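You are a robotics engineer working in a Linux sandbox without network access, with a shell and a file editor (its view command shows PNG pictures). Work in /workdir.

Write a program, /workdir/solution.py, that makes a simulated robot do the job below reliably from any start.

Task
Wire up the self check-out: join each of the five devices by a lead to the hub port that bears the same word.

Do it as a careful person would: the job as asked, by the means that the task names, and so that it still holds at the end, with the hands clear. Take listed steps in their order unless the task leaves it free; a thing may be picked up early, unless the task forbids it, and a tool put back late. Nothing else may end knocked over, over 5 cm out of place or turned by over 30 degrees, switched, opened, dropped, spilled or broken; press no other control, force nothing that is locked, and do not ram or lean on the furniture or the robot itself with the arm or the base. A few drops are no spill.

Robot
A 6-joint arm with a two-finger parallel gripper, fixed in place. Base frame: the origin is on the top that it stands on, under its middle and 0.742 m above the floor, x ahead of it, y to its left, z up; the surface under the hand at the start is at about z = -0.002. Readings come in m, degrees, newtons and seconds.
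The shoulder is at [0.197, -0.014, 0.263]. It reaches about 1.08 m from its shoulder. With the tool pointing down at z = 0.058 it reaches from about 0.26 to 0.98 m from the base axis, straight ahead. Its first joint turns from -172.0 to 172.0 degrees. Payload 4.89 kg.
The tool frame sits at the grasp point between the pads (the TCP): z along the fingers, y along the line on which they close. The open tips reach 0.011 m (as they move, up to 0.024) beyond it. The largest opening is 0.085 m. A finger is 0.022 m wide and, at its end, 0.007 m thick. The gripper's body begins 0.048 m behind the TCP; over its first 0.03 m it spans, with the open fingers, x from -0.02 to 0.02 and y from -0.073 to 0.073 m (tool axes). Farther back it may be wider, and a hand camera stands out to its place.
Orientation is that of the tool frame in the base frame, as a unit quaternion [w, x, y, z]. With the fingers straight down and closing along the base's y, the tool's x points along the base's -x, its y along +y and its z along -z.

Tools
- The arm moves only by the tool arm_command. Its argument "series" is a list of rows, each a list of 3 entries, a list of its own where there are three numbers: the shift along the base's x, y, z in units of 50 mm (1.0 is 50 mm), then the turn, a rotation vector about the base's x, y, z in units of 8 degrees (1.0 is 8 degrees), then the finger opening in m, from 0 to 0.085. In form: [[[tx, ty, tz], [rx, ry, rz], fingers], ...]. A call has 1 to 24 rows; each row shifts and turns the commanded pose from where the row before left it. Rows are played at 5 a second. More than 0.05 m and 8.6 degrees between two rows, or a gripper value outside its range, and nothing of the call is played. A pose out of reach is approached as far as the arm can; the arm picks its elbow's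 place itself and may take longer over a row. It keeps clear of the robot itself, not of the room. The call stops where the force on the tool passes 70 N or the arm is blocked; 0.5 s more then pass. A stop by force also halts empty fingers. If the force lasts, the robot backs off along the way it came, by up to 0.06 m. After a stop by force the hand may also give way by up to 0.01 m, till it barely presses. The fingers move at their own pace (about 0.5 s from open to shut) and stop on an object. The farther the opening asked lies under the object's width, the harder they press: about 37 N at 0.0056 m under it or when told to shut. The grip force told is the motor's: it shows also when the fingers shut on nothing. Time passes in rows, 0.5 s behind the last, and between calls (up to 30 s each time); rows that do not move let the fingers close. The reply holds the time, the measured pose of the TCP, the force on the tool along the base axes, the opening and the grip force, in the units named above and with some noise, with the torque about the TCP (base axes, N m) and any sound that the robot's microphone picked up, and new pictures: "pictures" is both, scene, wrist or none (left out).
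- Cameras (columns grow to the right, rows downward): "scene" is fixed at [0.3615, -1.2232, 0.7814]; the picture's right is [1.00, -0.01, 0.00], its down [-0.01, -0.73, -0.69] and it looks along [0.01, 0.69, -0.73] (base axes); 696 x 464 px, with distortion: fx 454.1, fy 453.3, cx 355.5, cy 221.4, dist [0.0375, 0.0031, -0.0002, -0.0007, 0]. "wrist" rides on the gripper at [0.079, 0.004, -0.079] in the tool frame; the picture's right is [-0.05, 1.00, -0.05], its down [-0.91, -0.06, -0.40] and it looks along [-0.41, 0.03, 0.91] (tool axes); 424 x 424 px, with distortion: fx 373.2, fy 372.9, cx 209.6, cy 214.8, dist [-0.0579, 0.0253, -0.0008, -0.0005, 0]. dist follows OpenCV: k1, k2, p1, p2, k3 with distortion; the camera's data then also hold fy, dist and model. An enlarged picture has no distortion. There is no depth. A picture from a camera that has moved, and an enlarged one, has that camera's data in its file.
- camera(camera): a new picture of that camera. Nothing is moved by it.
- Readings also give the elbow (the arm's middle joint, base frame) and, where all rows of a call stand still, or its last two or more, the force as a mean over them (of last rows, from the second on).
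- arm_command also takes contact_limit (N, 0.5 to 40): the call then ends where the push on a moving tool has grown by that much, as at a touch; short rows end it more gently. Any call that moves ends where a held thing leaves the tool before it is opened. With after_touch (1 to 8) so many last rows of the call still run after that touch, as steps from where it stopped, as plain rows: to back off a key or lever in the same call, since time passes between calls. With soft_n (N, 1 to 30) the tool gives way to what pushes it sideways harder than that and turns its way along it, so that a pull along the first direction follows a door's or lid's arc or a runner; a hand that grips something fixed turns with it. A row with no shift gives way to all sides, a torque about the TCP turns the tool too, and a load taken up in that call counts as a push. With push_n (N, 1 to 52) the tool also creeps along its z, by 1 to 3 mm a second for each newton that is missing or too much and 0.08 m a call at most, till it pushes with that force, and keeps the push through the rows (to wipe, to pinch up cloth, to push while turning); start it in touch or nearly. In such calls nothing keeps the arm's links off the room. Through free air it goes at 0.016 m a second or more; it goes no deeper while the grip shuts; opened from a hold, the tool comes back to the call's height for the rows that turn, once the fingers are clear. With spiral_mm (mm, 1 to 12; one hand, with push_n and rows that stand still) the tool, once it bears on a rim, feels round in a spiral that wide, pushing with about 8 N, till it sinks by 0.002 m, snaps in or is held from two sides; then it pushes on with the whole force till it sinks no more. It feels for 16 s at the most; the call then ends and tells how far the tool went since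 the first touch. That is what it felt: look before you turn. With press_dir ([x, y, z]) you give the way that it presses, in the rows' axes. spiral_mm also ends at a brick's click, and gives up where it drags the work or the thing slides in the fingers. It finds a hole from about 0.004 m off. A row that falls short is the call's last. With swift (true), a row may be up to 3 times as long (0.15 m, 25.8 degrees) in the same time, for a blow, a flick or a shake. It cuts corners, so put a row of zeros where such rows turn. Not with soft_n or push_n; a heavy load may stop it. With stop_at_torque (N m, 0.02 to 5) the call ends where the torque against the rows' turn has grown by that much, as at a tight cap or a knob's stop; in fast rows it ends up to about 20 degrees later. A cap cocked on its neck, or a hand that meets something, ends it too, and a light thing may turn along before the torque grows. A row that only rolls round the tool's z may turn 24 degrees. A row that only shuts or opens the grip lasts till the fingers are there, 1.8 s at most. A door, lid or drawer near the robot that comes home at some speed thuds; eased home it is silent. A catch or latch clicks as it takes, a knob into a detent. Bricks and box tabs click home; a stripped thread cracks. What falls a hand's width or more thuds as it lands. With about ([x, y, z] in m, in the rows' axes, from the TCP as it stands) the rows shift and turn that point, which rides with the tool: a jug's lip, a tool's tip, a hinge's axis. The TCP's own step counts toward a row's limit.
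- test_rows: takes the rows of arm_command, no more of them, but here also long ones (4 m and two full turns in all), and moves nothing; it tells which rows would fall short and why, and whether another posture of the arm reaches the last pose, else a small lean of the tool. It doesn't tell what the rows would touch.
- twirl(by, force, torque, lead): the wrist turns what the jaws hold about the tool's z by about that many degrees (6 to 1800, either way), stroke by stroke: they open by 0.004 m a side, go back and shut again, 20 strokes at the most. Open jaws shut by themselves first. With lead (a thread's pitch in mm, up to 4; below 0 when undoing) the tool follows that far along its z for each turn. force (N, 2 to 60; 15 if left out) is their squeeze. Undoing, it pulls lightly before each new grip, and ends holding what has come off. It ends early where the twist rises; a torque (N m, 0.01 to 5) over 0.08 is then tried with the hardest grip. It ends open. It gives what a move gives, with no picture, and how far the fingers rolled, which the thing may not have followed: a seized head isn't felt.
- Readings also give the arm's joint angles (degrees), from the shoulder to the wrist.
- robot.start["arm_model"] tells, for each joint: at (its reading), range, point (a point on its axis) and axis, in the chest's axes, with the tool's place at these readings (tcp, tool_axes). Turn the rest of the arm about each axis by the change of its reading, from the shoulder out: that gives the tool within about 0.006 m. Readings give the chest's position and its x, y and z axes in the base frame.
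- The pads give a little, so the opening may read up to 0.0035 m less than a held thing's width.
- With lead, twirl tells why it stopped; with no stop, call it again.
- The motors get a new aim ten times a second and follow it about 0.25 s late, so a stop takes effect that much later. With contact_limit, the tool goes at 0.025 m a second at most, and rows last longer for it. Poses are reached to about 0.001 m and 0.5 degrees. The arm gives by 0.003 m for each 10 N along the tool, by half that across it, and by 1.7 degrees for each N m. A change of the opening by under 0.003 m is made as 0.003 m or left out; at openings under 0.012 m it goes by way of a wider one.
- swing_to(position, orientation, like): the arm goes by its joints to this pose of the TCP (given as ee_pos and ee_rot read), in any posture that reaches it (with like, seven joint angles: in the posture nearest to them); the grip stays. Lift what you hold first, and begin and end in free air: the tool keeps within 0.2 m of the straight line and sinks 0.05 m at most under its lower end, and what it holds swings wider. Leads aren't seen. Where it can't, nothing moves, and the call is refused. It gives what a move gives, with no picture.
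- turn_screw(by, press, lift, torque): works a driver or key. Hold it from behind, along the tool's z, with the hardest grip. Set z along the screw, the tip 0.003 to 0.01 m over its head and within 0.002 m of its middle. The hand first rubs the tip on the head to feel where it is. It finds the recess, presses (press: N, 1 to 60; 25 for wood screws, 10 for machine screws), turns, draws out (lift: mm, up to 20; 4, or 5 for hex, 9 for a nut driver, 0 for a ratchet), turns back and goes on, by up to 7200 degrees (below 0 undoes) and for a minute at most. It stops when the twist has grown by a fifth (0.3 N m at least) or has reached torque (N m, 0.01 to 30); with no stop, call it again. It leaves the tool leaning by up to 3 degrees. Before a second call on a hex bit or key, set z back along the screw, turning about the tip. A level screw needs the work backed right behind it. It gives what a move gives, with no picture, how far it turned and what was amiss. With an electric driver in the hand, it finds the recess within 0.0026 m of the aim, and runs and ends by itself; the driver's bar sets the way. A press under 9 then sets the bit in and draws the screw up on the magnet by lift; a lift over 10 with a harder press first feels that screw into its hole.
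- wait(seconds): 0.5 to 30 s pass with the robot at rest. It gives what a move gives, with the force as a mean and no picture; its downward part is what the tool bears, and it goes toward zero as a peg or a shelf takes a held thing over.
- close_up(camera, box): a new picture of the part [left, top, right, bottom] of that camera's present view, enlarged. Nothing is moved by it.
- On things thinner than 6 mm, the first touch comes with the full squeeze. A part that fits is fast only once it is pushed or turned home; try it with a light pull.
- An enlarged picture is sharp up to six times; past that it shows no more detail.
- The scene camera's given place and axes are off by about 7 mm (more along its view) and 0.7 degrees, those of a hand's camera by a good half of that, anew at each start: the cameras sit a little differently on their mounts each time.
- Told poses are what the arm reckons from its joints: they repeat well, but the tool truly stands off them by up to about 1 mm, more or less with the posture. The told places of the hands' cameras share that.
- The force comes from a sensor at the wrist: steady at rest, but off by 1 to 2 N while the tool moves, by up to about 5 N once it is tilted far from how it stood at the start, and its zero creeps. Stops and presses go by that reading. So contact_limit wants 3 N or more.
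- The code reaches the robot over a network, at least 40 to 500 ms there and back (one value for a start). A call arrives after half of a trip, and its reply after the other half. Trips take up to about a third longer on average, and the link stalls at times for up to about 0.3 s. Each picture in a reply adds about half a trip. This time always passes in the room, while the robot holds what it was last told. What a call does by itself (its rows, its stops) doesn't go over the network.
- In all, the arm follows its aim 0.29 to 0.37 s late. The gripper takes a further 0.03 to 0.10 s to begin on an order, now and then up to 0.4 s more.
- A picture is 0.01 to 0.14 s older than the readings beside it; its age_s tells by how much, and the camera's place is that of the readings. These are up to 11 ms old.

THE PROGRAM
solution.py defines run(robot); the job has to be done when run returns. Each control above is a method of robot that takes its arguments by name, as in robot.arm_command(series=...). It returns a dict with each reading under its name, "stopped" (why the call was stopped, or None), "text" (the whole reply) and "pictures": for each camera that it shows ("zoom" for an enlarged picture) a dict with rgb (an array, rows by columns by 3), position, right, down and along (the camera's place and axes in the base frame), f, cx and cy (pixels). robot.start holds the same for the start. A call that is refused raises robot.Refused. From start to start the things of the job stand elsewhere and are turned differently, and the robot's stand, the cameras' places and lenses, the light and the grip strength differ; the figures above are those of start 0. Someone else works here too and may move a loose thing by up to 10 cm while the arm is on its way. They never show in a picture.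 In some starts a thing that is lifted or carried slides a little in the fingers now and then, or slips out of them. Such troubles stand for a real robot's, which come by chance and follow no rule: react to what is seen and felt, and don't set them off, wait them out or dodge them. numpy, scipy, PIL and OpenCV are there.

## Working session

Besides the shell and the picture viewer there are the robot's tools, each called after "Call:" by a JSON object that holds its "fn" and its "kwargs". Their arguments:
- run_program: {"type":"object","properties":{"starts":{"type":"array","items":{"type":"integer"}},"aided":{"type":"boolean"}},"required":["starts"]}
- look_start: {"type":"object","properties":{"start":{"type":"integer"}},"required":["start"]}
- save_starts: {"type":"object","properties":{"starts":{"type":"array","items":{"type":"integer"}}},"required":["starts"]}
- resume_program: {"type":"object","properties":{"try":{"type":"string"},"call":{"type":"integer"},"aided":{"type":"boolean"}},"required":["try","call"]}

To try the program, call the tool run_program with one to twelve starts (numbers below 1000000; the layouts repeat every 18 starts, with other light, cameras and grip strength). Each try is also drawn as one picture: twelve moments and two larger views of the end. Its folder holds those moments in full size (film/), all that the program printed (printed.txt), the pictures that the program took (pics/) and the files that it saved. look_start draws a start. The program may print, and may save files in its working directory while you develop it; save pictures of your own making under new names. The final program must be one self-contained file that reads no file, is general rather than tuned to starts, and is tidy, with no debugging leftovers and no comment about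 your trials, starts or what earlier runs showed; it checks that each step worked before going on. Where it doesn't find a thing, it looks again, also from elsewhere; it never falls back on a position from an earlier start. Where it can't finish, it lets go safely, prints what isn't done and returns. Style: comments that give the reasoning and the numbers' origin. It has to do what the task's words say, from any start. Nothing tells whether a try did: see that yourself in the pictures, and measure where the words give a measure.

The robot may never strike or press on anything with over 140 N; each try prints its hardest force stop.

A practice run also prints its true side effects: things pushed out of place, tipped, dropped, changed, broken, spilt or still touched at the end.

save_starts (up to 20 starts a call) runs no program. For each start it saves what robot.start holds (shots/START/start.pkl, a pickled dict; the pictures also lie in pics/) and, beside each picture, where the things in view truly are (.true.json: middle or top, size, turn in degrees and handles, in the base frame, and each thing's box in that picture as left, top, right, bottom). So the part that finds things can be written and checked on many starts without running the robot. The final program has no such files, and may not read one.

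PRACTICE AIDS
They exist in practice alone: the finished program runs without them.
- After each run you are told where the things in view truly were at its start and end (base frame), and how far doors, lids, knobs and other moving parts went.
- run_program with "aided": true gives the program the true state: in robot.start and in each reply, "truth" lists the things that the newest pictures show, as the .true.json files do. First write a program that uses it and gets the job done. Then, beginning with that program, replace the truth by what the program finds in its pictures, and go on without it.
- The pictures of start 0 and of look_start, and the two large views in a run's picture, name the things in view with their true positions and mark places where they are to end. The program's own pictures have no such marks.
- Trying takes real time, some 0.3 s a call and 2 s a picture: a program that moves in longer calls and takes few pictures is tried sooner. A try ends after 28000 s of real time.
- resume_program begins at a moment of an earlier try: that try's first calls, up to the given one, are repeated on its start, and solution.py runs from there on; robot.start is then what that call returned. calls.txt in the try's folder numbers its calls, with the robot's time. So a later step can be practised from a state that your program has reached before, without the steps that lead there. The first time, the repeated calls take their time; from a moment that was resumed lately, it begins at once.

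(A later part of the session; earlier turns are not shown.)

```bash
cd /workdir && ls -la . src dev v && wc -l src/*.py dev/*.py v/*.py && cat src/a_head.py src/b_arm.py
```

```text
.:
total 72
drwxr-xr-x  9 agent agent  4096 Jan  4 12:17 .
drwxr-xr-x 22 root  root   4096 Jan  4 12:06 ..
drwxr-xr-x  2 agent agent  4096 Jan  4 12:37 dev
drwxr-xr-x  2 agent agent  4096 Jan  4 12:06 pics
drwxr-xr-x 18 agent agent  4096 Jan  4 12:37 runs
drwxr-xr-x 20 agent agent  4096 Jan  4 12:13 shots
-rw-r--r--  1 agent agent 35781 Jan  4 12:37 solution.py
drwxr-xr-x  2 agent agent  4096 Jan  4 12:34 src
drwxr-xr-x  3 agent agent  4096 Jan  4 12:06 start0
drwxr-xr-x  2 agent agent  4096 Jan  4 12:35 v

dev:
total 52
drwxr-xr-x 2 agent agent 4096 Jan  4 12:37 .
drwxr-xr-x 9 agent agent 4096 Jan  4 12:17 ..
-rw-r--r-- 1 agent agent 1954 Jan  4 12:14 base.py
-rw-r--r-- 1 agent agent 1197 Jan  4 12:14 e1.py
-rw-r--r-- 1 agent agent 1741 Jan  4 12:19 e2.py
-rw-r--r-- 1 agent agent 2046 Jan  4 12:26 e3.py
-rw-r--r-- 1 agent agent 1145 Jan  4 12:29 e4.py
-rw-r--r-- 1 agent agent 1954 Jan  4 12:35 e5.py
-rw-r--r-- 1 agent agent 1090 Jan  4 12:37 e6.py
-rw-r--r-- 1 agent agent  926 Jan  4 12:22 log.py
-rw-r--r-- 1 agent agent  712 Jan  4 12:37 model.py
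-rw-r--r-- 1 agent agent  179 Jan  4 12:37 state.py
-rw-r--r-- 1 agent agent 2186 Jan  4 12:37 x.py

src:
total 52
drwxr-xr-x 2 agent agent  4096 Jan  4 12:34 .
drwxr-xr-x 9 agent agent  4096 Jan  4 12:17 ..
-rw-r--r-- 1 agent agent  4286 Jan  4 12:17 a_head.py
-rw-r--r-- 1 agent agent 13822 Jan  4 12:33 b_arm.py
-rw-r--r-- 1 agent agent  2676 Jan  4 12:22 c_hub.py
-rw-r--r-- 1 agent agent  4372 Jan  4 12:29 d_cal.py
-rw-r--r-- 1 agent agent  4415 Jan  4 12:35 e_ports.py

v:
total 13276
drwxr-xr-x 2 agent agent    4096 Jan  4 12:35 .
drwxr-xr-x 9 agent agent    4096 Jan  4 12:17 ..
-rw-r--r-- 1 agent agent 1722981 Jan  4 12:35 a.png
-rw-r--r-- 1 agent agent 2357869 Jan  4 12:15 b.png
-rw-r--r-- 1 agent agent     308 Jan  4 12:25 cal_004_start6.pkl
-rw-r--r-- 1 agent agent     308 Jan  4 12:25 cal_004_start9.pkl
-rw-r--r-- 1 agent agent     308 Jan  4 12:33 cal_005_start0.pkl
-rw-r--r-- 1 agent agent     308 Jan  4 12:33 cal_005_start10.pkl
-rw-r--r-- 1 agent agent     308 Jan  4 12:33 cal_005_start13.pkl
-rw-r--r-- 1 agent agent     308 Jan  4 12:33 cal_005_start15.pkl
-rw-r--r-- 1 agent agent     308 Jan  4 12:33 cal_005_start2.pkl
-rw-r--r-- 1 agent agent     308 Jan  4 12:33 cal_005_start6.pkl
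-rw-r--r-- 1 agent agent     308 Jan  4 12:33 cal_005_start7.pkl
-rw-r--r-- 1 agent agent     308 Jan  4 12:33 cal_005_start9.pkl
-rw-r--r-- 1 agent agent    1136 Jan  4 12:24 fake.py
-rw-r--r-- 1 agent agent     866 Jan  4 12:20 g.py
-rw-r--r-- 1 agent agent    3002 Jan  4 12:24 hubs.pkl
-rw-r--r-- 1 agent agent    1094 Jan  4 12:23 lib.py
-rw-r--r-- 1 agent agent     688 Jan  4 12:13 mk.py
-rw-r--r-- 1 agent agent     587 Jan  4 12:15 mont.py
-rw-r--r-- 1 agent agent 3098512 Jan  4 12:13 sc0.png
-rw-r--r-- 1 agent agent 3037697 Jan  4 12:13 sc1.png
-rw-r--r-- 1 agent agent 3255214 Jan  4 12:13 sc2.png
-rw-r--r-- 1 agent agent    1493 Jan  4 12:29 t2.py
-rw-r--r-- 1 agent agent    1075 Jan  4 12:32 t3.py
-rw-r--r-- 1 agent agent    1723 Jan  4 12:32 t4.py
-rw-r--r-- 1 agent agent     953 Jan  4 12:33 t5.py
-rw-r--r-- 1 agent agent     546 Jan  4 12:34 t6.py
-rw-r--r-- 1 agent agent     889 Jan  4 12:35 t7.py
-rw-r--r-- 1 agent agent    1178 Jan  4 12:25 t_cal.py
-rw-r--r-- 1 agent agent     675 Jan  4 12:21 t_hub.py
-rw-r--r-- 1 agent agent     516 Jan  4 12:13 tr.py
-rw-r--r-- 1 agent agent    1673 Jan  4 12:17 tri.py
  121 src/a_head.py
  263 src/b_arm.py
   53 src/c_hub.py
   78 src/d_cal.py
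   88 src/e_ports.py
   38 dev/base.py
   22 dev/e1.py
   31 dev/e2.py
   37 dev/e3.py
   18 dev/e4.py
   34 dev/e5.py
   17 dev/e6.py
   20 dev/log.py
    1 dev/model.py
    3 dev/state.py
   32 dev/x.py
   23 v/fake.py
   17 v/g.py
   22 v/lib.py
   11 v/mk.py
   14 v/mont.py
   29 v/t2.py
   18 v/t3.py
   29 v/t4.py
   19 v/t5.py
   10 v/t6.py
   20 v/t7.py
   19 v/t_cal.py
   12 v/t_hub.py
   10 v/tr.py
   26 v/tri.py
 1135 total
import itertools

import cv2
import numpy as np
from scipy import ndimage, optimize
from scipy.spatial.transform import Rotation

UP = np.array([0.0, 0.0, 1.0])
MM = 0.001


# ---------------------------------------------------------------- geometry

def unit(v):
    v = np.asarray(v, float)
    return v / np.linalg.norm(v, axis=-1, keepdims=True)


def turn(axis, degrees):
    """Rotation matrix of so many degrees about an axis."""
    return Rotation.from_rotvec(unit(axis) * np.radians(degrees)).as_matrix()


def from_rotvec(v):
    return Rotation.from_rotvec(v).as_matrix()


def to_rotvec(rot):
    return Rotation.from_matrix(rot).as_rotvec()


def angle_between(a, b):
    return np.degrees(np.arccos(np.clip(unit(a) @ unit(b), -1, 1)))


class Pose:
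    """A frame: its origin p and its axes, the columns of R."""

    def __init__(self, p=(0, 0, 0), rot=np.eye(3)):
        self.p, self.R = np.array(p, float), np.array(rot, float)

    def __matmul__(self, other):
        return Pose(self.p + self.R @ other.p, self.R @ other.R)

    def inverse(self):
        return Pose(-self.R.T @ self.p, self.R.T)

    def out(self, points):
        """Points given in this frame, told in its parent frame."""
        return np.asarray(points, float) @ self.R.T + self.p

    def into(self, points):
        """Points given in the parent frame, told in this one."""
        return (np.asarray(points, float) - self.p) @ self.R

    def shifted(self, by):
        return Pose(self.p + by, self.R)


def level_pose(p, heading):
    """A frame with z up whose x points along the heading (degrees)."""
    return Pose(p, turn(UP, heading))


def heading_of(direction):
    return np.degrees(np.arctan2(direction[1], direction[0]))


def pose_of(reply):
    w, x, y, z = reply["ee_rot"]
    return Pose(reply["ee_pos"], Rotation.from_quat([x, y, z, w]).as_matrix())


def grid(frame, first, second, axes=(0, 1)):
    """Base-frame points of a grid laid along two axes of a frame."""
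    return (frame.p + np.asarray(first)[:, None, None] * frame.R[:, axes[0]]
            + np.asarray(second)[None, :, None] * frame.R[:, axes[1]])


class View:
    """A picture with the camera that took it."""

    def __init__(self, picture, correction=Pose()):
        self.rgb = picture["rgb"].astype(np.float32)
        self.focal = np.array([picture["f"], picture.get("fy", picture["f"])])
        self.centre = np.array([picture["cx"], picture["cy"]])
        self.dist = np.array(picture.get("dist", np.zeros(5)), float)
        axes = np.column_stack([picture[k] for k in ("right", "down", "along")])
        self.told = Pose(picture["position"], Rotation.from_matrix(axes).as_matrix())
        self.pose = self.told @ correction

    def project(self, points):
        """Pixels (column, row) of points; far outside for those not in front of the lens."""
        local = self.pose.into(points)
        depth = np.maximum(local[..., 2], 1e-6)
        x, y = local[..., 0] / depth, local[..., 1] / depth
        k1, k2, p1, p2, k3 = self.dist
        r2 = np.minimum(x * x + y * y, 1.2)     # the lens model holds inside the picture only
        gain = 1 + r2 * (k1 + r2 * (k2 + r2 * k3))
        x, y = np.clip(x, -9, 9), np.clip(y, -9, 9)
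        bent = np.stack([x * gain + 2 * p1 * x * y + p2 * (r2 + 2 * x * x),
                         y * gain + 2 * p2 * x * y + p1 * (r2 + 2 * y * y)], -1)
        return bent * self.focal + self.centre

    def local_rays(self, pixels):
        """Unit directions of pixels in the camera's own frame."""
        flat = (np.reshape(pixels, (-1, 1, 2)) - self.centre) / self.focal
        flat = cv2.undistortPoints(flat, np.eye(3), self.dist)[:, 0]
        return unit(np.column_stack([flat, np.ones(len(flat))]))

    def shows(self, points, margin=0):
        pixels = self.project(points)
        size = np.array(self.rgb.shape[1::-1])
        return np.all((pixels >= margin) & (pixels <= size - 1 - margin), -1)

    def sample(self, points, image=None):
        """The picture (or an image made from it) at a 2-D array of points."""
        return cv2.remap(self.rgb if image is None else image,
                         self.project(points).astype(np.float32), None,
                         cv2.INTER_LINEAR, borderMode=cv2.BORDER_REPLICATE)


# ---------------------------------------------------------------- the arm

OPEN = 0.085
TIP = 0.024             # how far the nearly shut fingers reach beyond the TCP
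LEAD_ROOM = 0.03        # the empty hand travels at least this far over the table, clear of the leads
PAD_HALF = 0.011        # half a finger's width


class Trouble(Exception):
    """A step did not work."""


def box_distance(points, low, high):
    """Distance of points from an axis-parallel box, below zero inside it."""
    beyond = np.maximum(np.asarray(low) - points, points - np.asarray(high))
    return np.linalg.norm(np.maximum(beyond, 0), axis=-1) + np.minimum(beyond.max(-1), 0)


def hand_outline(opening, with_pads):
    """Balls (x, y, z, radius in the tool frame) at the corners of the hand."""
    gap = opening / 2
    corners = [(0.014, gap + 0.028, -0.018, 0), (0.02, gap + 0.01, -0.035, 0), (0.008, 0.068, -0.065, 0.005)]
    if with_pads:
        corners.append((PAD_HALF, gap + 0.007, TIP, 0))
    balls = [(a * x, b * y, z, r) for x, y, z, r in corners for a in (-1, 1) for b in (-1, 1)]
    balls += [(-0.054, y, z, 0) for y in (-0.018, 0.018) for z in (-0.083, -0.122)]
    return np.array(balls + [(0.086, 0, -0.097, 0.025), (0, 0, -0.125, 0.04), (0, 0, -0.18, 0.042)])


class Kinematics:
    """Closed-form joint angles of the arm (elbow up, wrist as at the start) and its clearance."""

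    def __init__(self, start):
        model = start["arm_model"]
        point = np.array(model["point"]) + start["chest position"]
        across = np.array(model["axis"][1])
        self.pivot = point[0]
        self.upper_side, self.fore_side, self.wrist_side = (point[[1, 3, 5]] - point[0]) @ across
        self.upper = np.linalg.norm(np.cross(point[3] - point[1], across))
        self.fore = np.linalg.norm(point[4] - point[3])
        self.wrist, self.hand = np.abs(np.array(model["axis"][5:]) @ np.subtract(model["tcp"], model["point"][5]))
        self.ranges = np.delete(np.array(model["range"]), 2, 0)
        self.table = 0.0
        self.row = None

    def solve(self, p, rot):
        """For n tool poses: the joint angles, the degrees left to the nearest limit, the links as balls."""
        z = rot[:, :, 2]
        centre = p - self.hand * z - self.pivot
        radius = np.hypot(centre[:, 0], centre[:, 1])
        swing = np.arctan2(centre[:, 1], centre[:, 0]) - np.arcsin(np.minimum(self.wrist_side / radius, 1))
        ahead = np.stack([np.cos(swing), np.sin(swing), 0 * swing], -1)
        across = np.cross(UP, ahead)
        sideways = np.sum(z * across, -1)
        axis = unit(np.cross(z, across))
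        end = centre - self.wrist * axis
        out, high = np.sum(end * ahead, -1), end[:, 2]
        cosine = (out ** 2 + high ** 2 - self.upper ** 2 - self.fore ** 2) / (2 * self.upper * self.fore)
        bend = np.arccos(np.clip(cosine, -1, 1))
        lift = np.arctan2(out, high) - np.arctan2(self.fore * np.sin(bend), self.upper + self.fore * np.cos(bend))
        nod = lift + bend + np.arctan2(axis[:, 2], np.sum(axis * ahead, -1))
        roll = np.arctan2(np.sum(rot[:, :, 1] * axis, -1), -np.sum(rot[:, :, 0] * axis, -1))
        joints = np.degrees(np.stack([swing, lift, bend, nod, np.arccos(sideways), roll], -1))
        spare = np.minimum(joints - self.ranges[:, 0], self.ranges[:, 1] - joints).min(-1)
        # Near its three singular postures the arm follows badly: those count as limits too.
        spare = np.min([spare, joints[:, 2] - 12, 70 - np.abs(joints[:, 4] - 90),
                        (radius - self.wrist_side - 0.03) * 500], 0)

        elbow = self.upper * (np.sin(lift)[:, None] * ahead + np.cos(lift)[:, None] * UP)
        forearm_end = end + (self.fore_side - self.wrist_side) * across
        forearm_start = elbow + self.fore_side * across
        upper_arm = [self.upper_side * across + k * elbow for k in np.linspace(0, 1, 7)]
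        forearm = [forearm_start + k * (forearm_end - forearm_start) for k in np.linspace(0, 1, 7)]
        return joints, spare, np.stack(upper_arm + forearm + [end, centre], 1) + self.pivot

    def forward(self, joints):
        """Tool places and axes for n sets of joint angles."""
        swing, lift, bend, nod, tilt, roll = np.radians(joints).T[..., None]
        ahead = np.hstack([np.cos(swing), np.sin(swing), 0 * swing])
        across = np.cross(UP, ahead)

        def leaning(angle):
            return np.sin(angle) * ahead + np.cos(angle) * UP
        axis = leaning(lift + bend - nod + np.pi / 2)
        z = np.sin(tilt) * np.cross(across, axis) + np.cos(tilt) * across
        x = -np.cos(roll) * axis - np.sin(roll) * np.cross(z, axis)
        p = (self.pivot + self.wrist_side * across + self.upper * leaning(lift) + self.fore * leaning(lift + bend)
             + self.wrist * axis + self.hand * z)
        return p, np.stack([x, np.cross(z, x), z], -1)

    def joint_way(self, start, goal):
        """Tool poses, each one row from the last, while all joints turn evenly."""
        count = 1
        while True:
            p, rot = self.forward(np.linspace(start, goal, count + 1))
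            spins = np.linalg.norm(to_rotvec(rot[1:] @ rot[:-1].swapaxes(1, 2)), axis=1)
            longest = max(np.linalg.norm(np.diff(p, axis=0), axis=1).max() / 0.048, np.degrees(spins.max()) / 8.3,
                          np.abs(goal - start).max() / count / 12)
            if longest <= 1:
                return [Pose(*pair) for pair in zip(p[1:], rot[1:])]
            count = int(count * longest) + 1

    def check(self, poses, opening, working=False):
        """For each pose: the joint angles, the spare degrees, and the spare room (below zero is too near).

        A travelling hand keeps 20 mm from the room and stays over the leads. A working one may come within
        4 mm, and its pads are the caller's business.
        """
        p, rot = np.array([pose.p for pose in poses]), np.array([pose.R for pose in poses])
        joints, spare, links = self.solve(p, rot)
        outline = hand_outline(opening, with_pads=not working)
        hand = p[:, None] + np.einsum("nij,kj->nki", rot, outline[:, :3])
        balls = np.concatenate([hand, links[:, 7:]], 1)

        room = [balls[..., 2] - self.table - (0 if working else LEAD_ROOM)]
        if self.row is not None:
            local = self.row.into(balls)
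            room += [box_distance(local, (0, -0.55, -1), (0.2, 0.55, 0.1)),             # the devices
                     box_distance(local, (0.045, -0.55, -1), (0.2, 0.55, 0.17)),        # aerials, paper
                     0.27 - local[..., 0]]                                              # the wall
        room = np.min(room, 0) - np.concatenate([outline[:, 3], [0.065] * 9]) - (0.004 if working else 0.02)

        # The robot's own parts, as large as test_rows shows that it takes them, and 8 mm more.
        stand = np.min([box_distance(balls, (-0.14, -0.215, -1), (0.153, 0.14, 0.105)),         # its plate
                        np.linalg.norm(balls[..., :2] - (-0.1, -0.146), axis=-1) - 0.035,       # the post on it
                        box_distance(balls, self.pivot - 0.2 * UP, self.pivot) - 0.07], 0)      # the arm's foot
        stand -= np.concatenate([outline[:, 3], [0.077] * 7, [0.06] * 2])
        limbs = np.linalg.norm(hand[:, :, None] - links[:, None, :14], axis=-1)
        limbs -= outline[:, 3, None] + np.repeat([0.085, 0.043], 7)
        return joints, spare, np.min([room.min(1), stand.min(1) - 0.008, limbs.min((1, 2)) - 0.008], 0)


def straight(start, goal, step=0.04, degrees=7.5):
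    """Poses along the straight way, without the start."""
    spin = to_rotvec(goal.R @ start.R.T)
    count = int(max(np.linalg.norm(goal.p - start.p) / step, np.degrees(np.linalg.norm(spin)) / degrees)) + 1
    parts = np.arange(1, count + 1)[:, None] / count
    return [Pose(p, rot @ start.R) for p, rot in zip(start.p + parts * (goal.p - start.p), from_rotvec(parts * spin))]


def through(poses, **pace):
    """Poses along straight ways from the first pose through the others."""
    return [pose for a, b in zip(poses, poses[1:]) for pose in straight(a, b, **pace)]


class Arm:
    """Moves the robot and takes its pictures."""

    def __init__(self, robot):
        self.robot = robot
        self.kin = Kinematics(robot.start)
        self.note(robot.start)
        self.opening = min(self.width, OPEN)
        self.correction = Pose()
        self.lens = View(robot.camera(camera="wrist")["pictures"]["wrist"])
        self.told_mount = self.pose.inverse() @ self.lens.told

    def note(self, reply):
        self.pose = pose_of(reply)
        self.force = np.array(reply["ft_force"])
        self.width = reply["grip_width"]
        self.joints = np.delete(np.array(reply["joint angles"]), 2)
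        return reply

    @property
    def mount(self):
        return self.told_mount @ self.correction

    def play(self, poses, opening=None, **options):
        """Run through the poses, a row for each; ends early where the robot stops."""
        self.opening = self.opening if opening is None else opening
        rows = [[((b.p - a.p) / 0.05).tolist(), (np.degrees(to_rotvec(b.R @ a.R.T)) / 8).tolist(), float(self.opening)]
                for a, b in zip([self.pose] + poses, poses)]
        for first in range(0, len(rows), 24):
            reply = self.note(self.robot.arm_command(series=rows[first:first + 24], **options))
            if reply["stopped"]:
                break
        return reply

    def line(self, goal, step=0.04, **options):
        return self.play(straight(self.pose, goal, step), **options)

    def shift(self, by, step=0.04, **options):
        return self.line(self.pose.shifted(by), step, **options)

    def grip(self, opening):
        return self.play([self.pose], opening)

    def settle_at(self, goal):
        """Take out the millimetre by which a long move misses."""
        for _ in range(2):
            if (np.linalg.norm(goal.p - self.pose.p) > 0.25 * MM
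                    or np.degrees(np.linalg.norm(to_rotvec(goal.R @ self.pose.R.T))) > 0.25):
                self.line(goal)

    def way_to(self, goal, opening):
        """A clear way for the empty hand, by the joints: direct, else with the shoulder and elbow raised."""
        (here, there), _, at_ends = self.kin.check([self.pose, goal], opening)
        for shoulder, elbow in ((0, 0), (4, 0), (4, 8), (12, 0), (0, 20), (12, 15), (-10, 35), (25, 10), (10, 40)):
            raised = np.array([0, -shoulder, -elbow, -shoulder - elbow, 0, 0])
            for stops in ([here, (here + there) / 2 + raised, there], [here, here + raised, there + raised, there]):
                way = [pose for pair in zip(stops, stops[1:]) for pose in self.kin.joint_way(*pair)]
                if self.kin.check(way, opening)[2].min() > min(at_ends.min(), 0.003) - 0.003:
                    return way
        return None

    def go_to(self, goal, opening):
        way = self.way_to(goal, opening)
        if not way:
            raise Trouble("no clear way")
        self.play(way, opening)
        if np.linalg.norm(self.pose.p - goal.p) > 0.006:
            raise Trouble("the arm fell short")

    def aim_camera(self, target, stations, rolls=range(0, 360, 20), opening=OPEN):
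        """Aim the hand camera at a point. Stations are (offset of the camera from the point, cost)."""
        poses, costs = [], []
        hand = self.mount.inverse()
        spins = [Pose(rot=turn(UP, roll)) @ hand for roll in rolls]
        for offset, cost in stations:
            along = -unit(offset)
            right = unit(np.cross(self.kin.row.R[:, 0] + 0.5 * UP, along))
            camera = Pose(target + offset, np.column_stack([right, np.cross(along, right), along]))
            poses += [camera @ spin for spin in spins]
            costs += [cost] * len(spins)
        joints, spare, clearance = self.kin.check(poses, opening)
        travel = np.abs(joints - self.joints)
        costs = np.array(costs) + (travel.max(1) + travel.mean(1)) / 200
        downward = np.array([pose.R[2, 2] < -0.3 for pose in poses])
        usable = np.flatnonzero((spare > 4) & (clearance > 0) & downward)
        for index in usable[np.argsort(costs[usable])][:8]:
            try:
                return self.go_to(poses[index], opening)
            except Trouble:
                continue
        raise Trouble("the camera cannot get there")

    def picture(self):
        return View(self.robot.camera(camera="wrist")["pictures"]["wrist"], self.correction)

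    def close_up(self, target, width):
        """An enlarged picture of about so many metres round a point."""
        self.lens.pose = self.pose @ self.mount
        size = self.lens.rgb.shape[0]
        half = int(np.clip(self.lens.focal[0] * width / 2 / self.lens.pose.into(target)[2], size / 12, size / 2))
        u, v = np.clip(self.lens.project(target), half, size - half).astype(int).tolist()
        reply = self.robot.close_up(camera="wrist", box=[u - half, v - half, u + half, v + half])
        return View(reply["pictures"]["zoom"], self.correction)


def stations(frame, distance, elevation, bearing=0):
    """Camera places round the wanted one; bearing 0 looks along the frame's x. Costs grow with the deviation."""
    def offset(rise, side):
        return frame.R @ turn(UP, side) @ [-np.cos(np.radians(rise)), 0, np.sin(np.radians(rise))]
    wanted = offset(elevation, bearing)
    found = []
    for rise, side, stretch in itertools.product((-30, -20, -10, 0, 10, 20), (0, -15, 15, -30, 30, -60, 60, -90, 90),
                                                 (1, 0.8, 1.25, 1.6)):
        direction = offset(elevation + rise, bearing + side)
        found.append((direction * distance * stretch, angle_between(direction, wanted) / 15 + 2 * abs(stretch - 1)))
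    return found
```

```bash
cd /workdir && cat src/c_hub.py src/d_cal.py src/e_ports.py
```

```text
# ---------------------------------------------------------------- finding the hub

HUB_DEPTH, HUB_LENGTH, HUB_HEIGHT = 0.10, 0.26, 0.07


def box_mean(image, heading, x_range, y_range, cell):
    """For each cell of a map, its mean over a turned rectangle placed at that cell."""
    half = int(np.hypot(np.abs(x_range).max(), np.abs(y_range).max()) / cell) + 1
    x, y = np.mgrid[-half:half + 1, -half:half + 1] * cell
    c, s = np.cos(np.radians(heading)), np.sin(np.radians(heading))
    weight = 1.0
    for along, (low, high) in ((c * x + s * y, x_range), (c * y - s * x, y_range)):
        weight = weight * np.clip(np.minimum(along - low, high - along) / cell + 0.5, 0, 1)
    return cv2.filter2D(image, -1, (weight / weight.sum()).astype(np.float32))


def hub_guesses(view, around, radius, cell, headings):
    """Likely frames of the hub's front foot (x into the hub), the best first."""
    span = np.arange(-radius, radius, cell)
    floor = grid(Pose(around), span, span)
    reach = np.linalg.norm(floor, axis=-1)
    workspace = view.shows(floor) & (reach > 0.3) & (reach < 1.0)
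    if not workspace.any():
        return []
    light = view.rgb.max(-1)
    wood = np.percentile(view.sample(floor, light)[workspace], 60)
    stroke = np.ones((int(0.02 / cell) | 1,) * 2)
    layers = [cv2.morphologyEx(view.sample(floor + z * UP, light), cv2.MORPH_OPEN, stroke)
              for z in np.linspace(0.005, HUB_HEIGHT - 0.005, 3)]
    dark = np.clip(1.8 - 2 * np.max(layers, 0) / wood, 0, 1) * view.shows(floor)
    top = view.sample(floor + HUB_HEIGHT * UP, cv2.GaussianBlur(view.rgb.min(-1), (0, 0), 1))
    ground = cv2.morphologyEx(top, cv2.MORPH_OPEN, stroke)
    letters = np.clip(3 * (top - ground) / wood, 0, 1) * (ground < 0.7 * wood)
    half = HUB_LENGTH / 2
    scores = []
    for heading in headings:
        body = box_mean(dark, heading, (0, HUB_DEPTH), (-half, half), cell)
        before = box_mean(dark, heading, (-0.05, 0), (-half, half), cell)
        name = box_mean(letters, heading, (0.008, 0.032), (-0.8 * half, 0.8 * half), cell)
        blank = box_mean(letters, heading, (0.04, HUB_DEPTH), (-half, half), cell)
        faces_robot = floor @ turn(UP, heading)[:, 0] > 0
        scores.append(np.clip(body - before, 0, 1) * (name - blank) * workspace * faces_robot)
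    best, which = np.max(scores, 0), np.argmax(scores, 0)
    guesses = []
    for _ in range(3):
        at = np.unravel_index(best.argmax(), best.shape)
        if best[at] < 0.05:
            break
        guesses.append((best[at], level_pose(floor[at], headings[which[at]])))
        best[np.linalg.norm(floor - floor[at], axis=-1) < 0.15] = 0
    return guesses


# ---------------------------------------------------------------- calibrating the hand camera

def hidden_by_hand(view, mount, opening, points):
    """Which points lie behind the fingers, as the hand camera sees them."""
    hand = view.pose @ mount.inverse()
    mask = np.zeros(view.rgb.shape[:2], np.uint8)
    tip = np.interp(opening, (0.02, 0.05, OPEN), (TIP, 0.021, 0.011))
    for side in (-1, 1):
        corners = [(x, side * (opening / 2 + y), z) for x in (-0.018, 0.018)
                   for y, z in ((-0.005, tip + 0.006), (0.018, tip + 0.006), (-0.005, -0.03), (0.035, -0.02))]
        cv2.fillConvexPoly(mask, cv2.convexHull(view.project(hand.out(corners)).astype(np.int32)), 255)
    return view.sample(points, mask) > 0


def table_matches(arm, views, spot, cell):
    """Pixels at which two views show the same bit of wood grain, as (view, view, rays, rays)."""
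    span = np.arange(-0.2, 0.2, cell)
    plane = grid(Pose([spot[0], spot[1], arm.kin.table]), span, span)
    grains, usable = [], []
    for view in views:
        shade = np.log(view.sample(plane).sum(-1) + 30)
        grain = cv2.GaussianBlur(shade, (0, 0), 1) - cv2.GaussianBlur(shade, (0, 0), 8)
        grains.append((128 + 127 * np.tanh(grain / 0.08)).astype(np.uint8))
        seen = view.shows(plane) & ~hidden_by_hand(view, arm.mount, OPEN, plane)
        flat = ndimage.minimum_filter(np.abs(grain) < 0.2, 15)          # leads and plugs stand out more than wood
        usable.append(ndimage.minimum_filter(seen & (arm.kin.row.into(plane)[..., 0] < -0.01), 25) & flat)
    matches = []
    for a, b in itertools.combinations(range(len(views)), 2):
        first = cv2.goodFeaturesToTrack(grains[a], 80, 0.01, 12, blockSize=15,
                                        mask=(usable[a] & usable[b]).astype(np.uint8))
        if first is None:
            continue
        second = cv2.calcOpticalFlowPyrLK(grains[a], grains[b], first, None, winSize=(25, 25), maxLevel=2)[0]
        back = cv2.calcOpticalFlowPyrLK(grains[b], grains[a], second, None, winSize=(25, 25), maxLevel=2)[0]
        alike = [cv2.matchTemplate(cv2.getRectSubPix(grains[a], (25, 25), p[0].tolist()),
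                                   cv2.getRectSubPix(grains[b], (25, 25), q[0].tolist()),
                                   cv2.TM_CCOEFF_NORMED).item() > 0.8 for p, q in zip(first, second)]
        good = (np.linalg.norm(back - first, axis=-1)[:, 0] < 0.3) & alike
        if good.any():
            rays = [views[k].local_rays(views[k].project(plane[0, 0] + np.pad(at[good, 0, ::-1], ((0, 0), (0, 1))) * cell))
                    for k, at in ((a, first), (b, second))]
            # Wood grain fixes a match across its lines only, so each gets a weight by direction.
            slopes = np.array([np.reshape(np.gradient(cv2.getRectSubPix(grains[a], (25, 25), p.tolist()) / 1.0), (2, -1))
                               for p in first[good, 0]])
            strength, axes = np.linalg.eigh(slopes @ slopes.swapaxes(1, 2))
            matches.append((a, b, *rays, axes * (strength / strength[:, 1:])[:, None] ** 0.75))
    return matches


def fit_mount(arm, views, spot):
    """Find the camera's true place on the hand and the table's height; gives the median miss and the matches' count."""
    def unpack(x):
        return Pose(x[:3] * MM, from_rotvec(np.radians(x[3:6]))), x[6] * MM

    def misses(x):
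        correction, table = unpack(x)
        cameras = [view.told @ correction for view in views]

        def on_table(k, rays):
            rays = rays @ cameras[k].R.T
            return (cameras[k].p + rays * (table - cameras[k].p[2]) / rays[:, 2:])[:, :2]
        height = np.mean([camera.p[2] for camera in cameras]) - table
        return np.concatenate([np.einsum("ni,nij->nj", on_table(a, first) - on_table(b, second), weights).ravel()
                               for a, b, first, second, weights in matches]) / MM * 0.2 / height

    x = np.zeros(7)
    for cell in (0.0015, 0.001, 0.0007):
        matches = table_matches(arm, views, spot, cell)
        if not matches:
            return np.inf, 0
        x = optimize.least_squares(misses, x, loss="soft_l1", f_scale=0.1).x
        arm.correction, arm.kin.table = unpack(x)
        for view in views:
            view.pose = view.told @ arm.correction
    left = np.abs(misses(x))
    return np.median(left), len(left) // 2


# ---------------------------------------------------------------- finding the ports

PORT_SIZES = {"usb": (12.3 * MM, 5.0 * MM), "network": (12.0 * MM, 8.4 * MM), "jack": (4.0 * MM, 4.0 * MM)}


def port_outline(kind, size):
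    """Stretches of a port's rim: for each, points (z, y) on it and their outward normals."""
    half = np.array(PORT_SIZES[kind][::-1]) * size / 2
    if kind == "jack":
        angles = np.radians(np.arange(0, 360, 15)).reshape(8, 3)
        normals = np.stack([np.sin(angles), np.cos(angles)], -1)
        return normals * half, normals
    sides = np.repeat([(1, 0), (0, 1), (-1, 0), (0, -1)], 2, 0)[:, None]
    along = np.tile([[0.15, 0.45, 0.75], [-0.15, -0.45, -0.75]], (4, 1))[..., None]
    return (sides + along * sides[..., ::-1]) * half, sides * np.ones_like(along)


def ports_in(view, face, half_width, half_height, cell, kinds=tuple(PORT_SIZES)):
    """Ports round the origin of an upright face: (contrast, kind, point, size), the plainest first.

    On light and dark housings alike, a port is dark all over and has a lighter rim all round.
    """
    plane = grid(face, np.arange(-half_height, half_height, cell), np.arange(-half_width, half_width, cell), (2, 1))
    shade = cv2.GaussianBlur(np.log(view.sample(plane).mean(-1) + 15), (0, 0), 0.12 * MM / cell)
    seen = ndimage.minimum_filter(view.shows(plane), int(0.014 / cell), mode="constant")

    def moved(image, by):
        return cv2.warpAffine(image, np.array([[1, 0, -by[1] / cell], [0, 1, -by[0] / cell]]), image.shape[::-1])

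    scores, forms = [], list(itertools.product(kinds, (0.9, 0.95, 1, 1.05, 1.1)))
    for kind, size in forms:
        points, normals = port_outline(kind, size)
        rim, inner = (np.array([np.mean([moved(shade, at) for at in stretch], 0) for stretch in points + normals * out])
                      for out in (0.25 * MM, -0.5 * MM))
        core = np.ones((np.array(PORT_SIZES[kind][::-1]) * 0.55 / cell).astype(int) | 1)
        contrast = rim - np.maximum(inner, cv2.dilate(shade, core))
        scores.append(np.minimum(contrast.mean(0), 1.5 * contrast.min(0)) * seen)
    best, which = np.max(scores, 0), np.argmax(scores, 0)
    found = []
    while best.max() > 0.25:
        at = np.unravel_index(best.argmax(), best.shape)
        apart = np.linalg.norm(plane - plane[at], axis=-1)
        weight = np.maximum(best - 0.7 * best[at], 0) * (apart < 1 * MM)
        kind, size = forms[which[at]]
        found.append((best[at], kind, np.average(plane.reshape(-1, 3), 0, weight.ravel()), size))
        best[:, apart[at[0]] < 0.022] = 0      # letters of the word above it may look like a small port
    return found


def crossing(sightings):
    """The point nearest to some lines of sight (eye, point), and by how much the worst one misses it."""
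    eyes, points = np.array(sightings).swapaxes(0, 1)
    rays = unit(points - eyes)
    across = np.eye(3) - rays[:, :, None] * rays[:, None]
    middle = np.linalg.solve(across.sum(0) + 1e-6 * np.eye(3), np.einsum("nij,nj->i", across, eyes) + 1e-6 * points[-1])
    return middle, np.linalg.norm(np.einsum("nij,nj->ni", across, middle - eyes), axis=1).max()


class Port:
    def __init__(self, kind, point):
        self.kind, self.p = kind, point
        self.sightings, self.views = [], []

    def sight(self, arm):
        """Look at it enlarged from where the camera is, and cross that line of sight with the earlier ones."""
        view = arm.close_up(self.p + 0.008 * UP, 0.075)
        found = ports_in(view, Pose(self.p, arm.kin.row.R), 0.02, 0.012, 0.2 * MM, [self.kind])
        if found:
            self.sightings.append((view.pose.p, found[0][2]))
            self.views.append(view)
            self.p, self.miss = crossing(self.sightings)


def survey_ports(arm):
    row, ports = arm.kin.row, []
    start = np.sign(row.into(arm.pose.p)[1])
    for y in np.linspace(0.5, -0.5, 9) * start:
        spot = row.out([0, y, 0.037])
        arm.aim_camera(spot, stations(row, 0.24, 40))
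        for _, kind, point, _ in ports_in(arm.close_up(spot, 0.18), Pose(spot, row.R), 0.09, 0.035, 0.3 * MM):
            if all(abs(row.into(point)[1] - row.into(port.p)[1]) > 0.025 for port in ports):
                ports.append(Port(kind, point))
        for port in ports:
            if abs(row.into(port.p)[1] - y) < 0.2 and arm.lens.shows(port.p, 25):
                port.sight(arm)
    return ports
```

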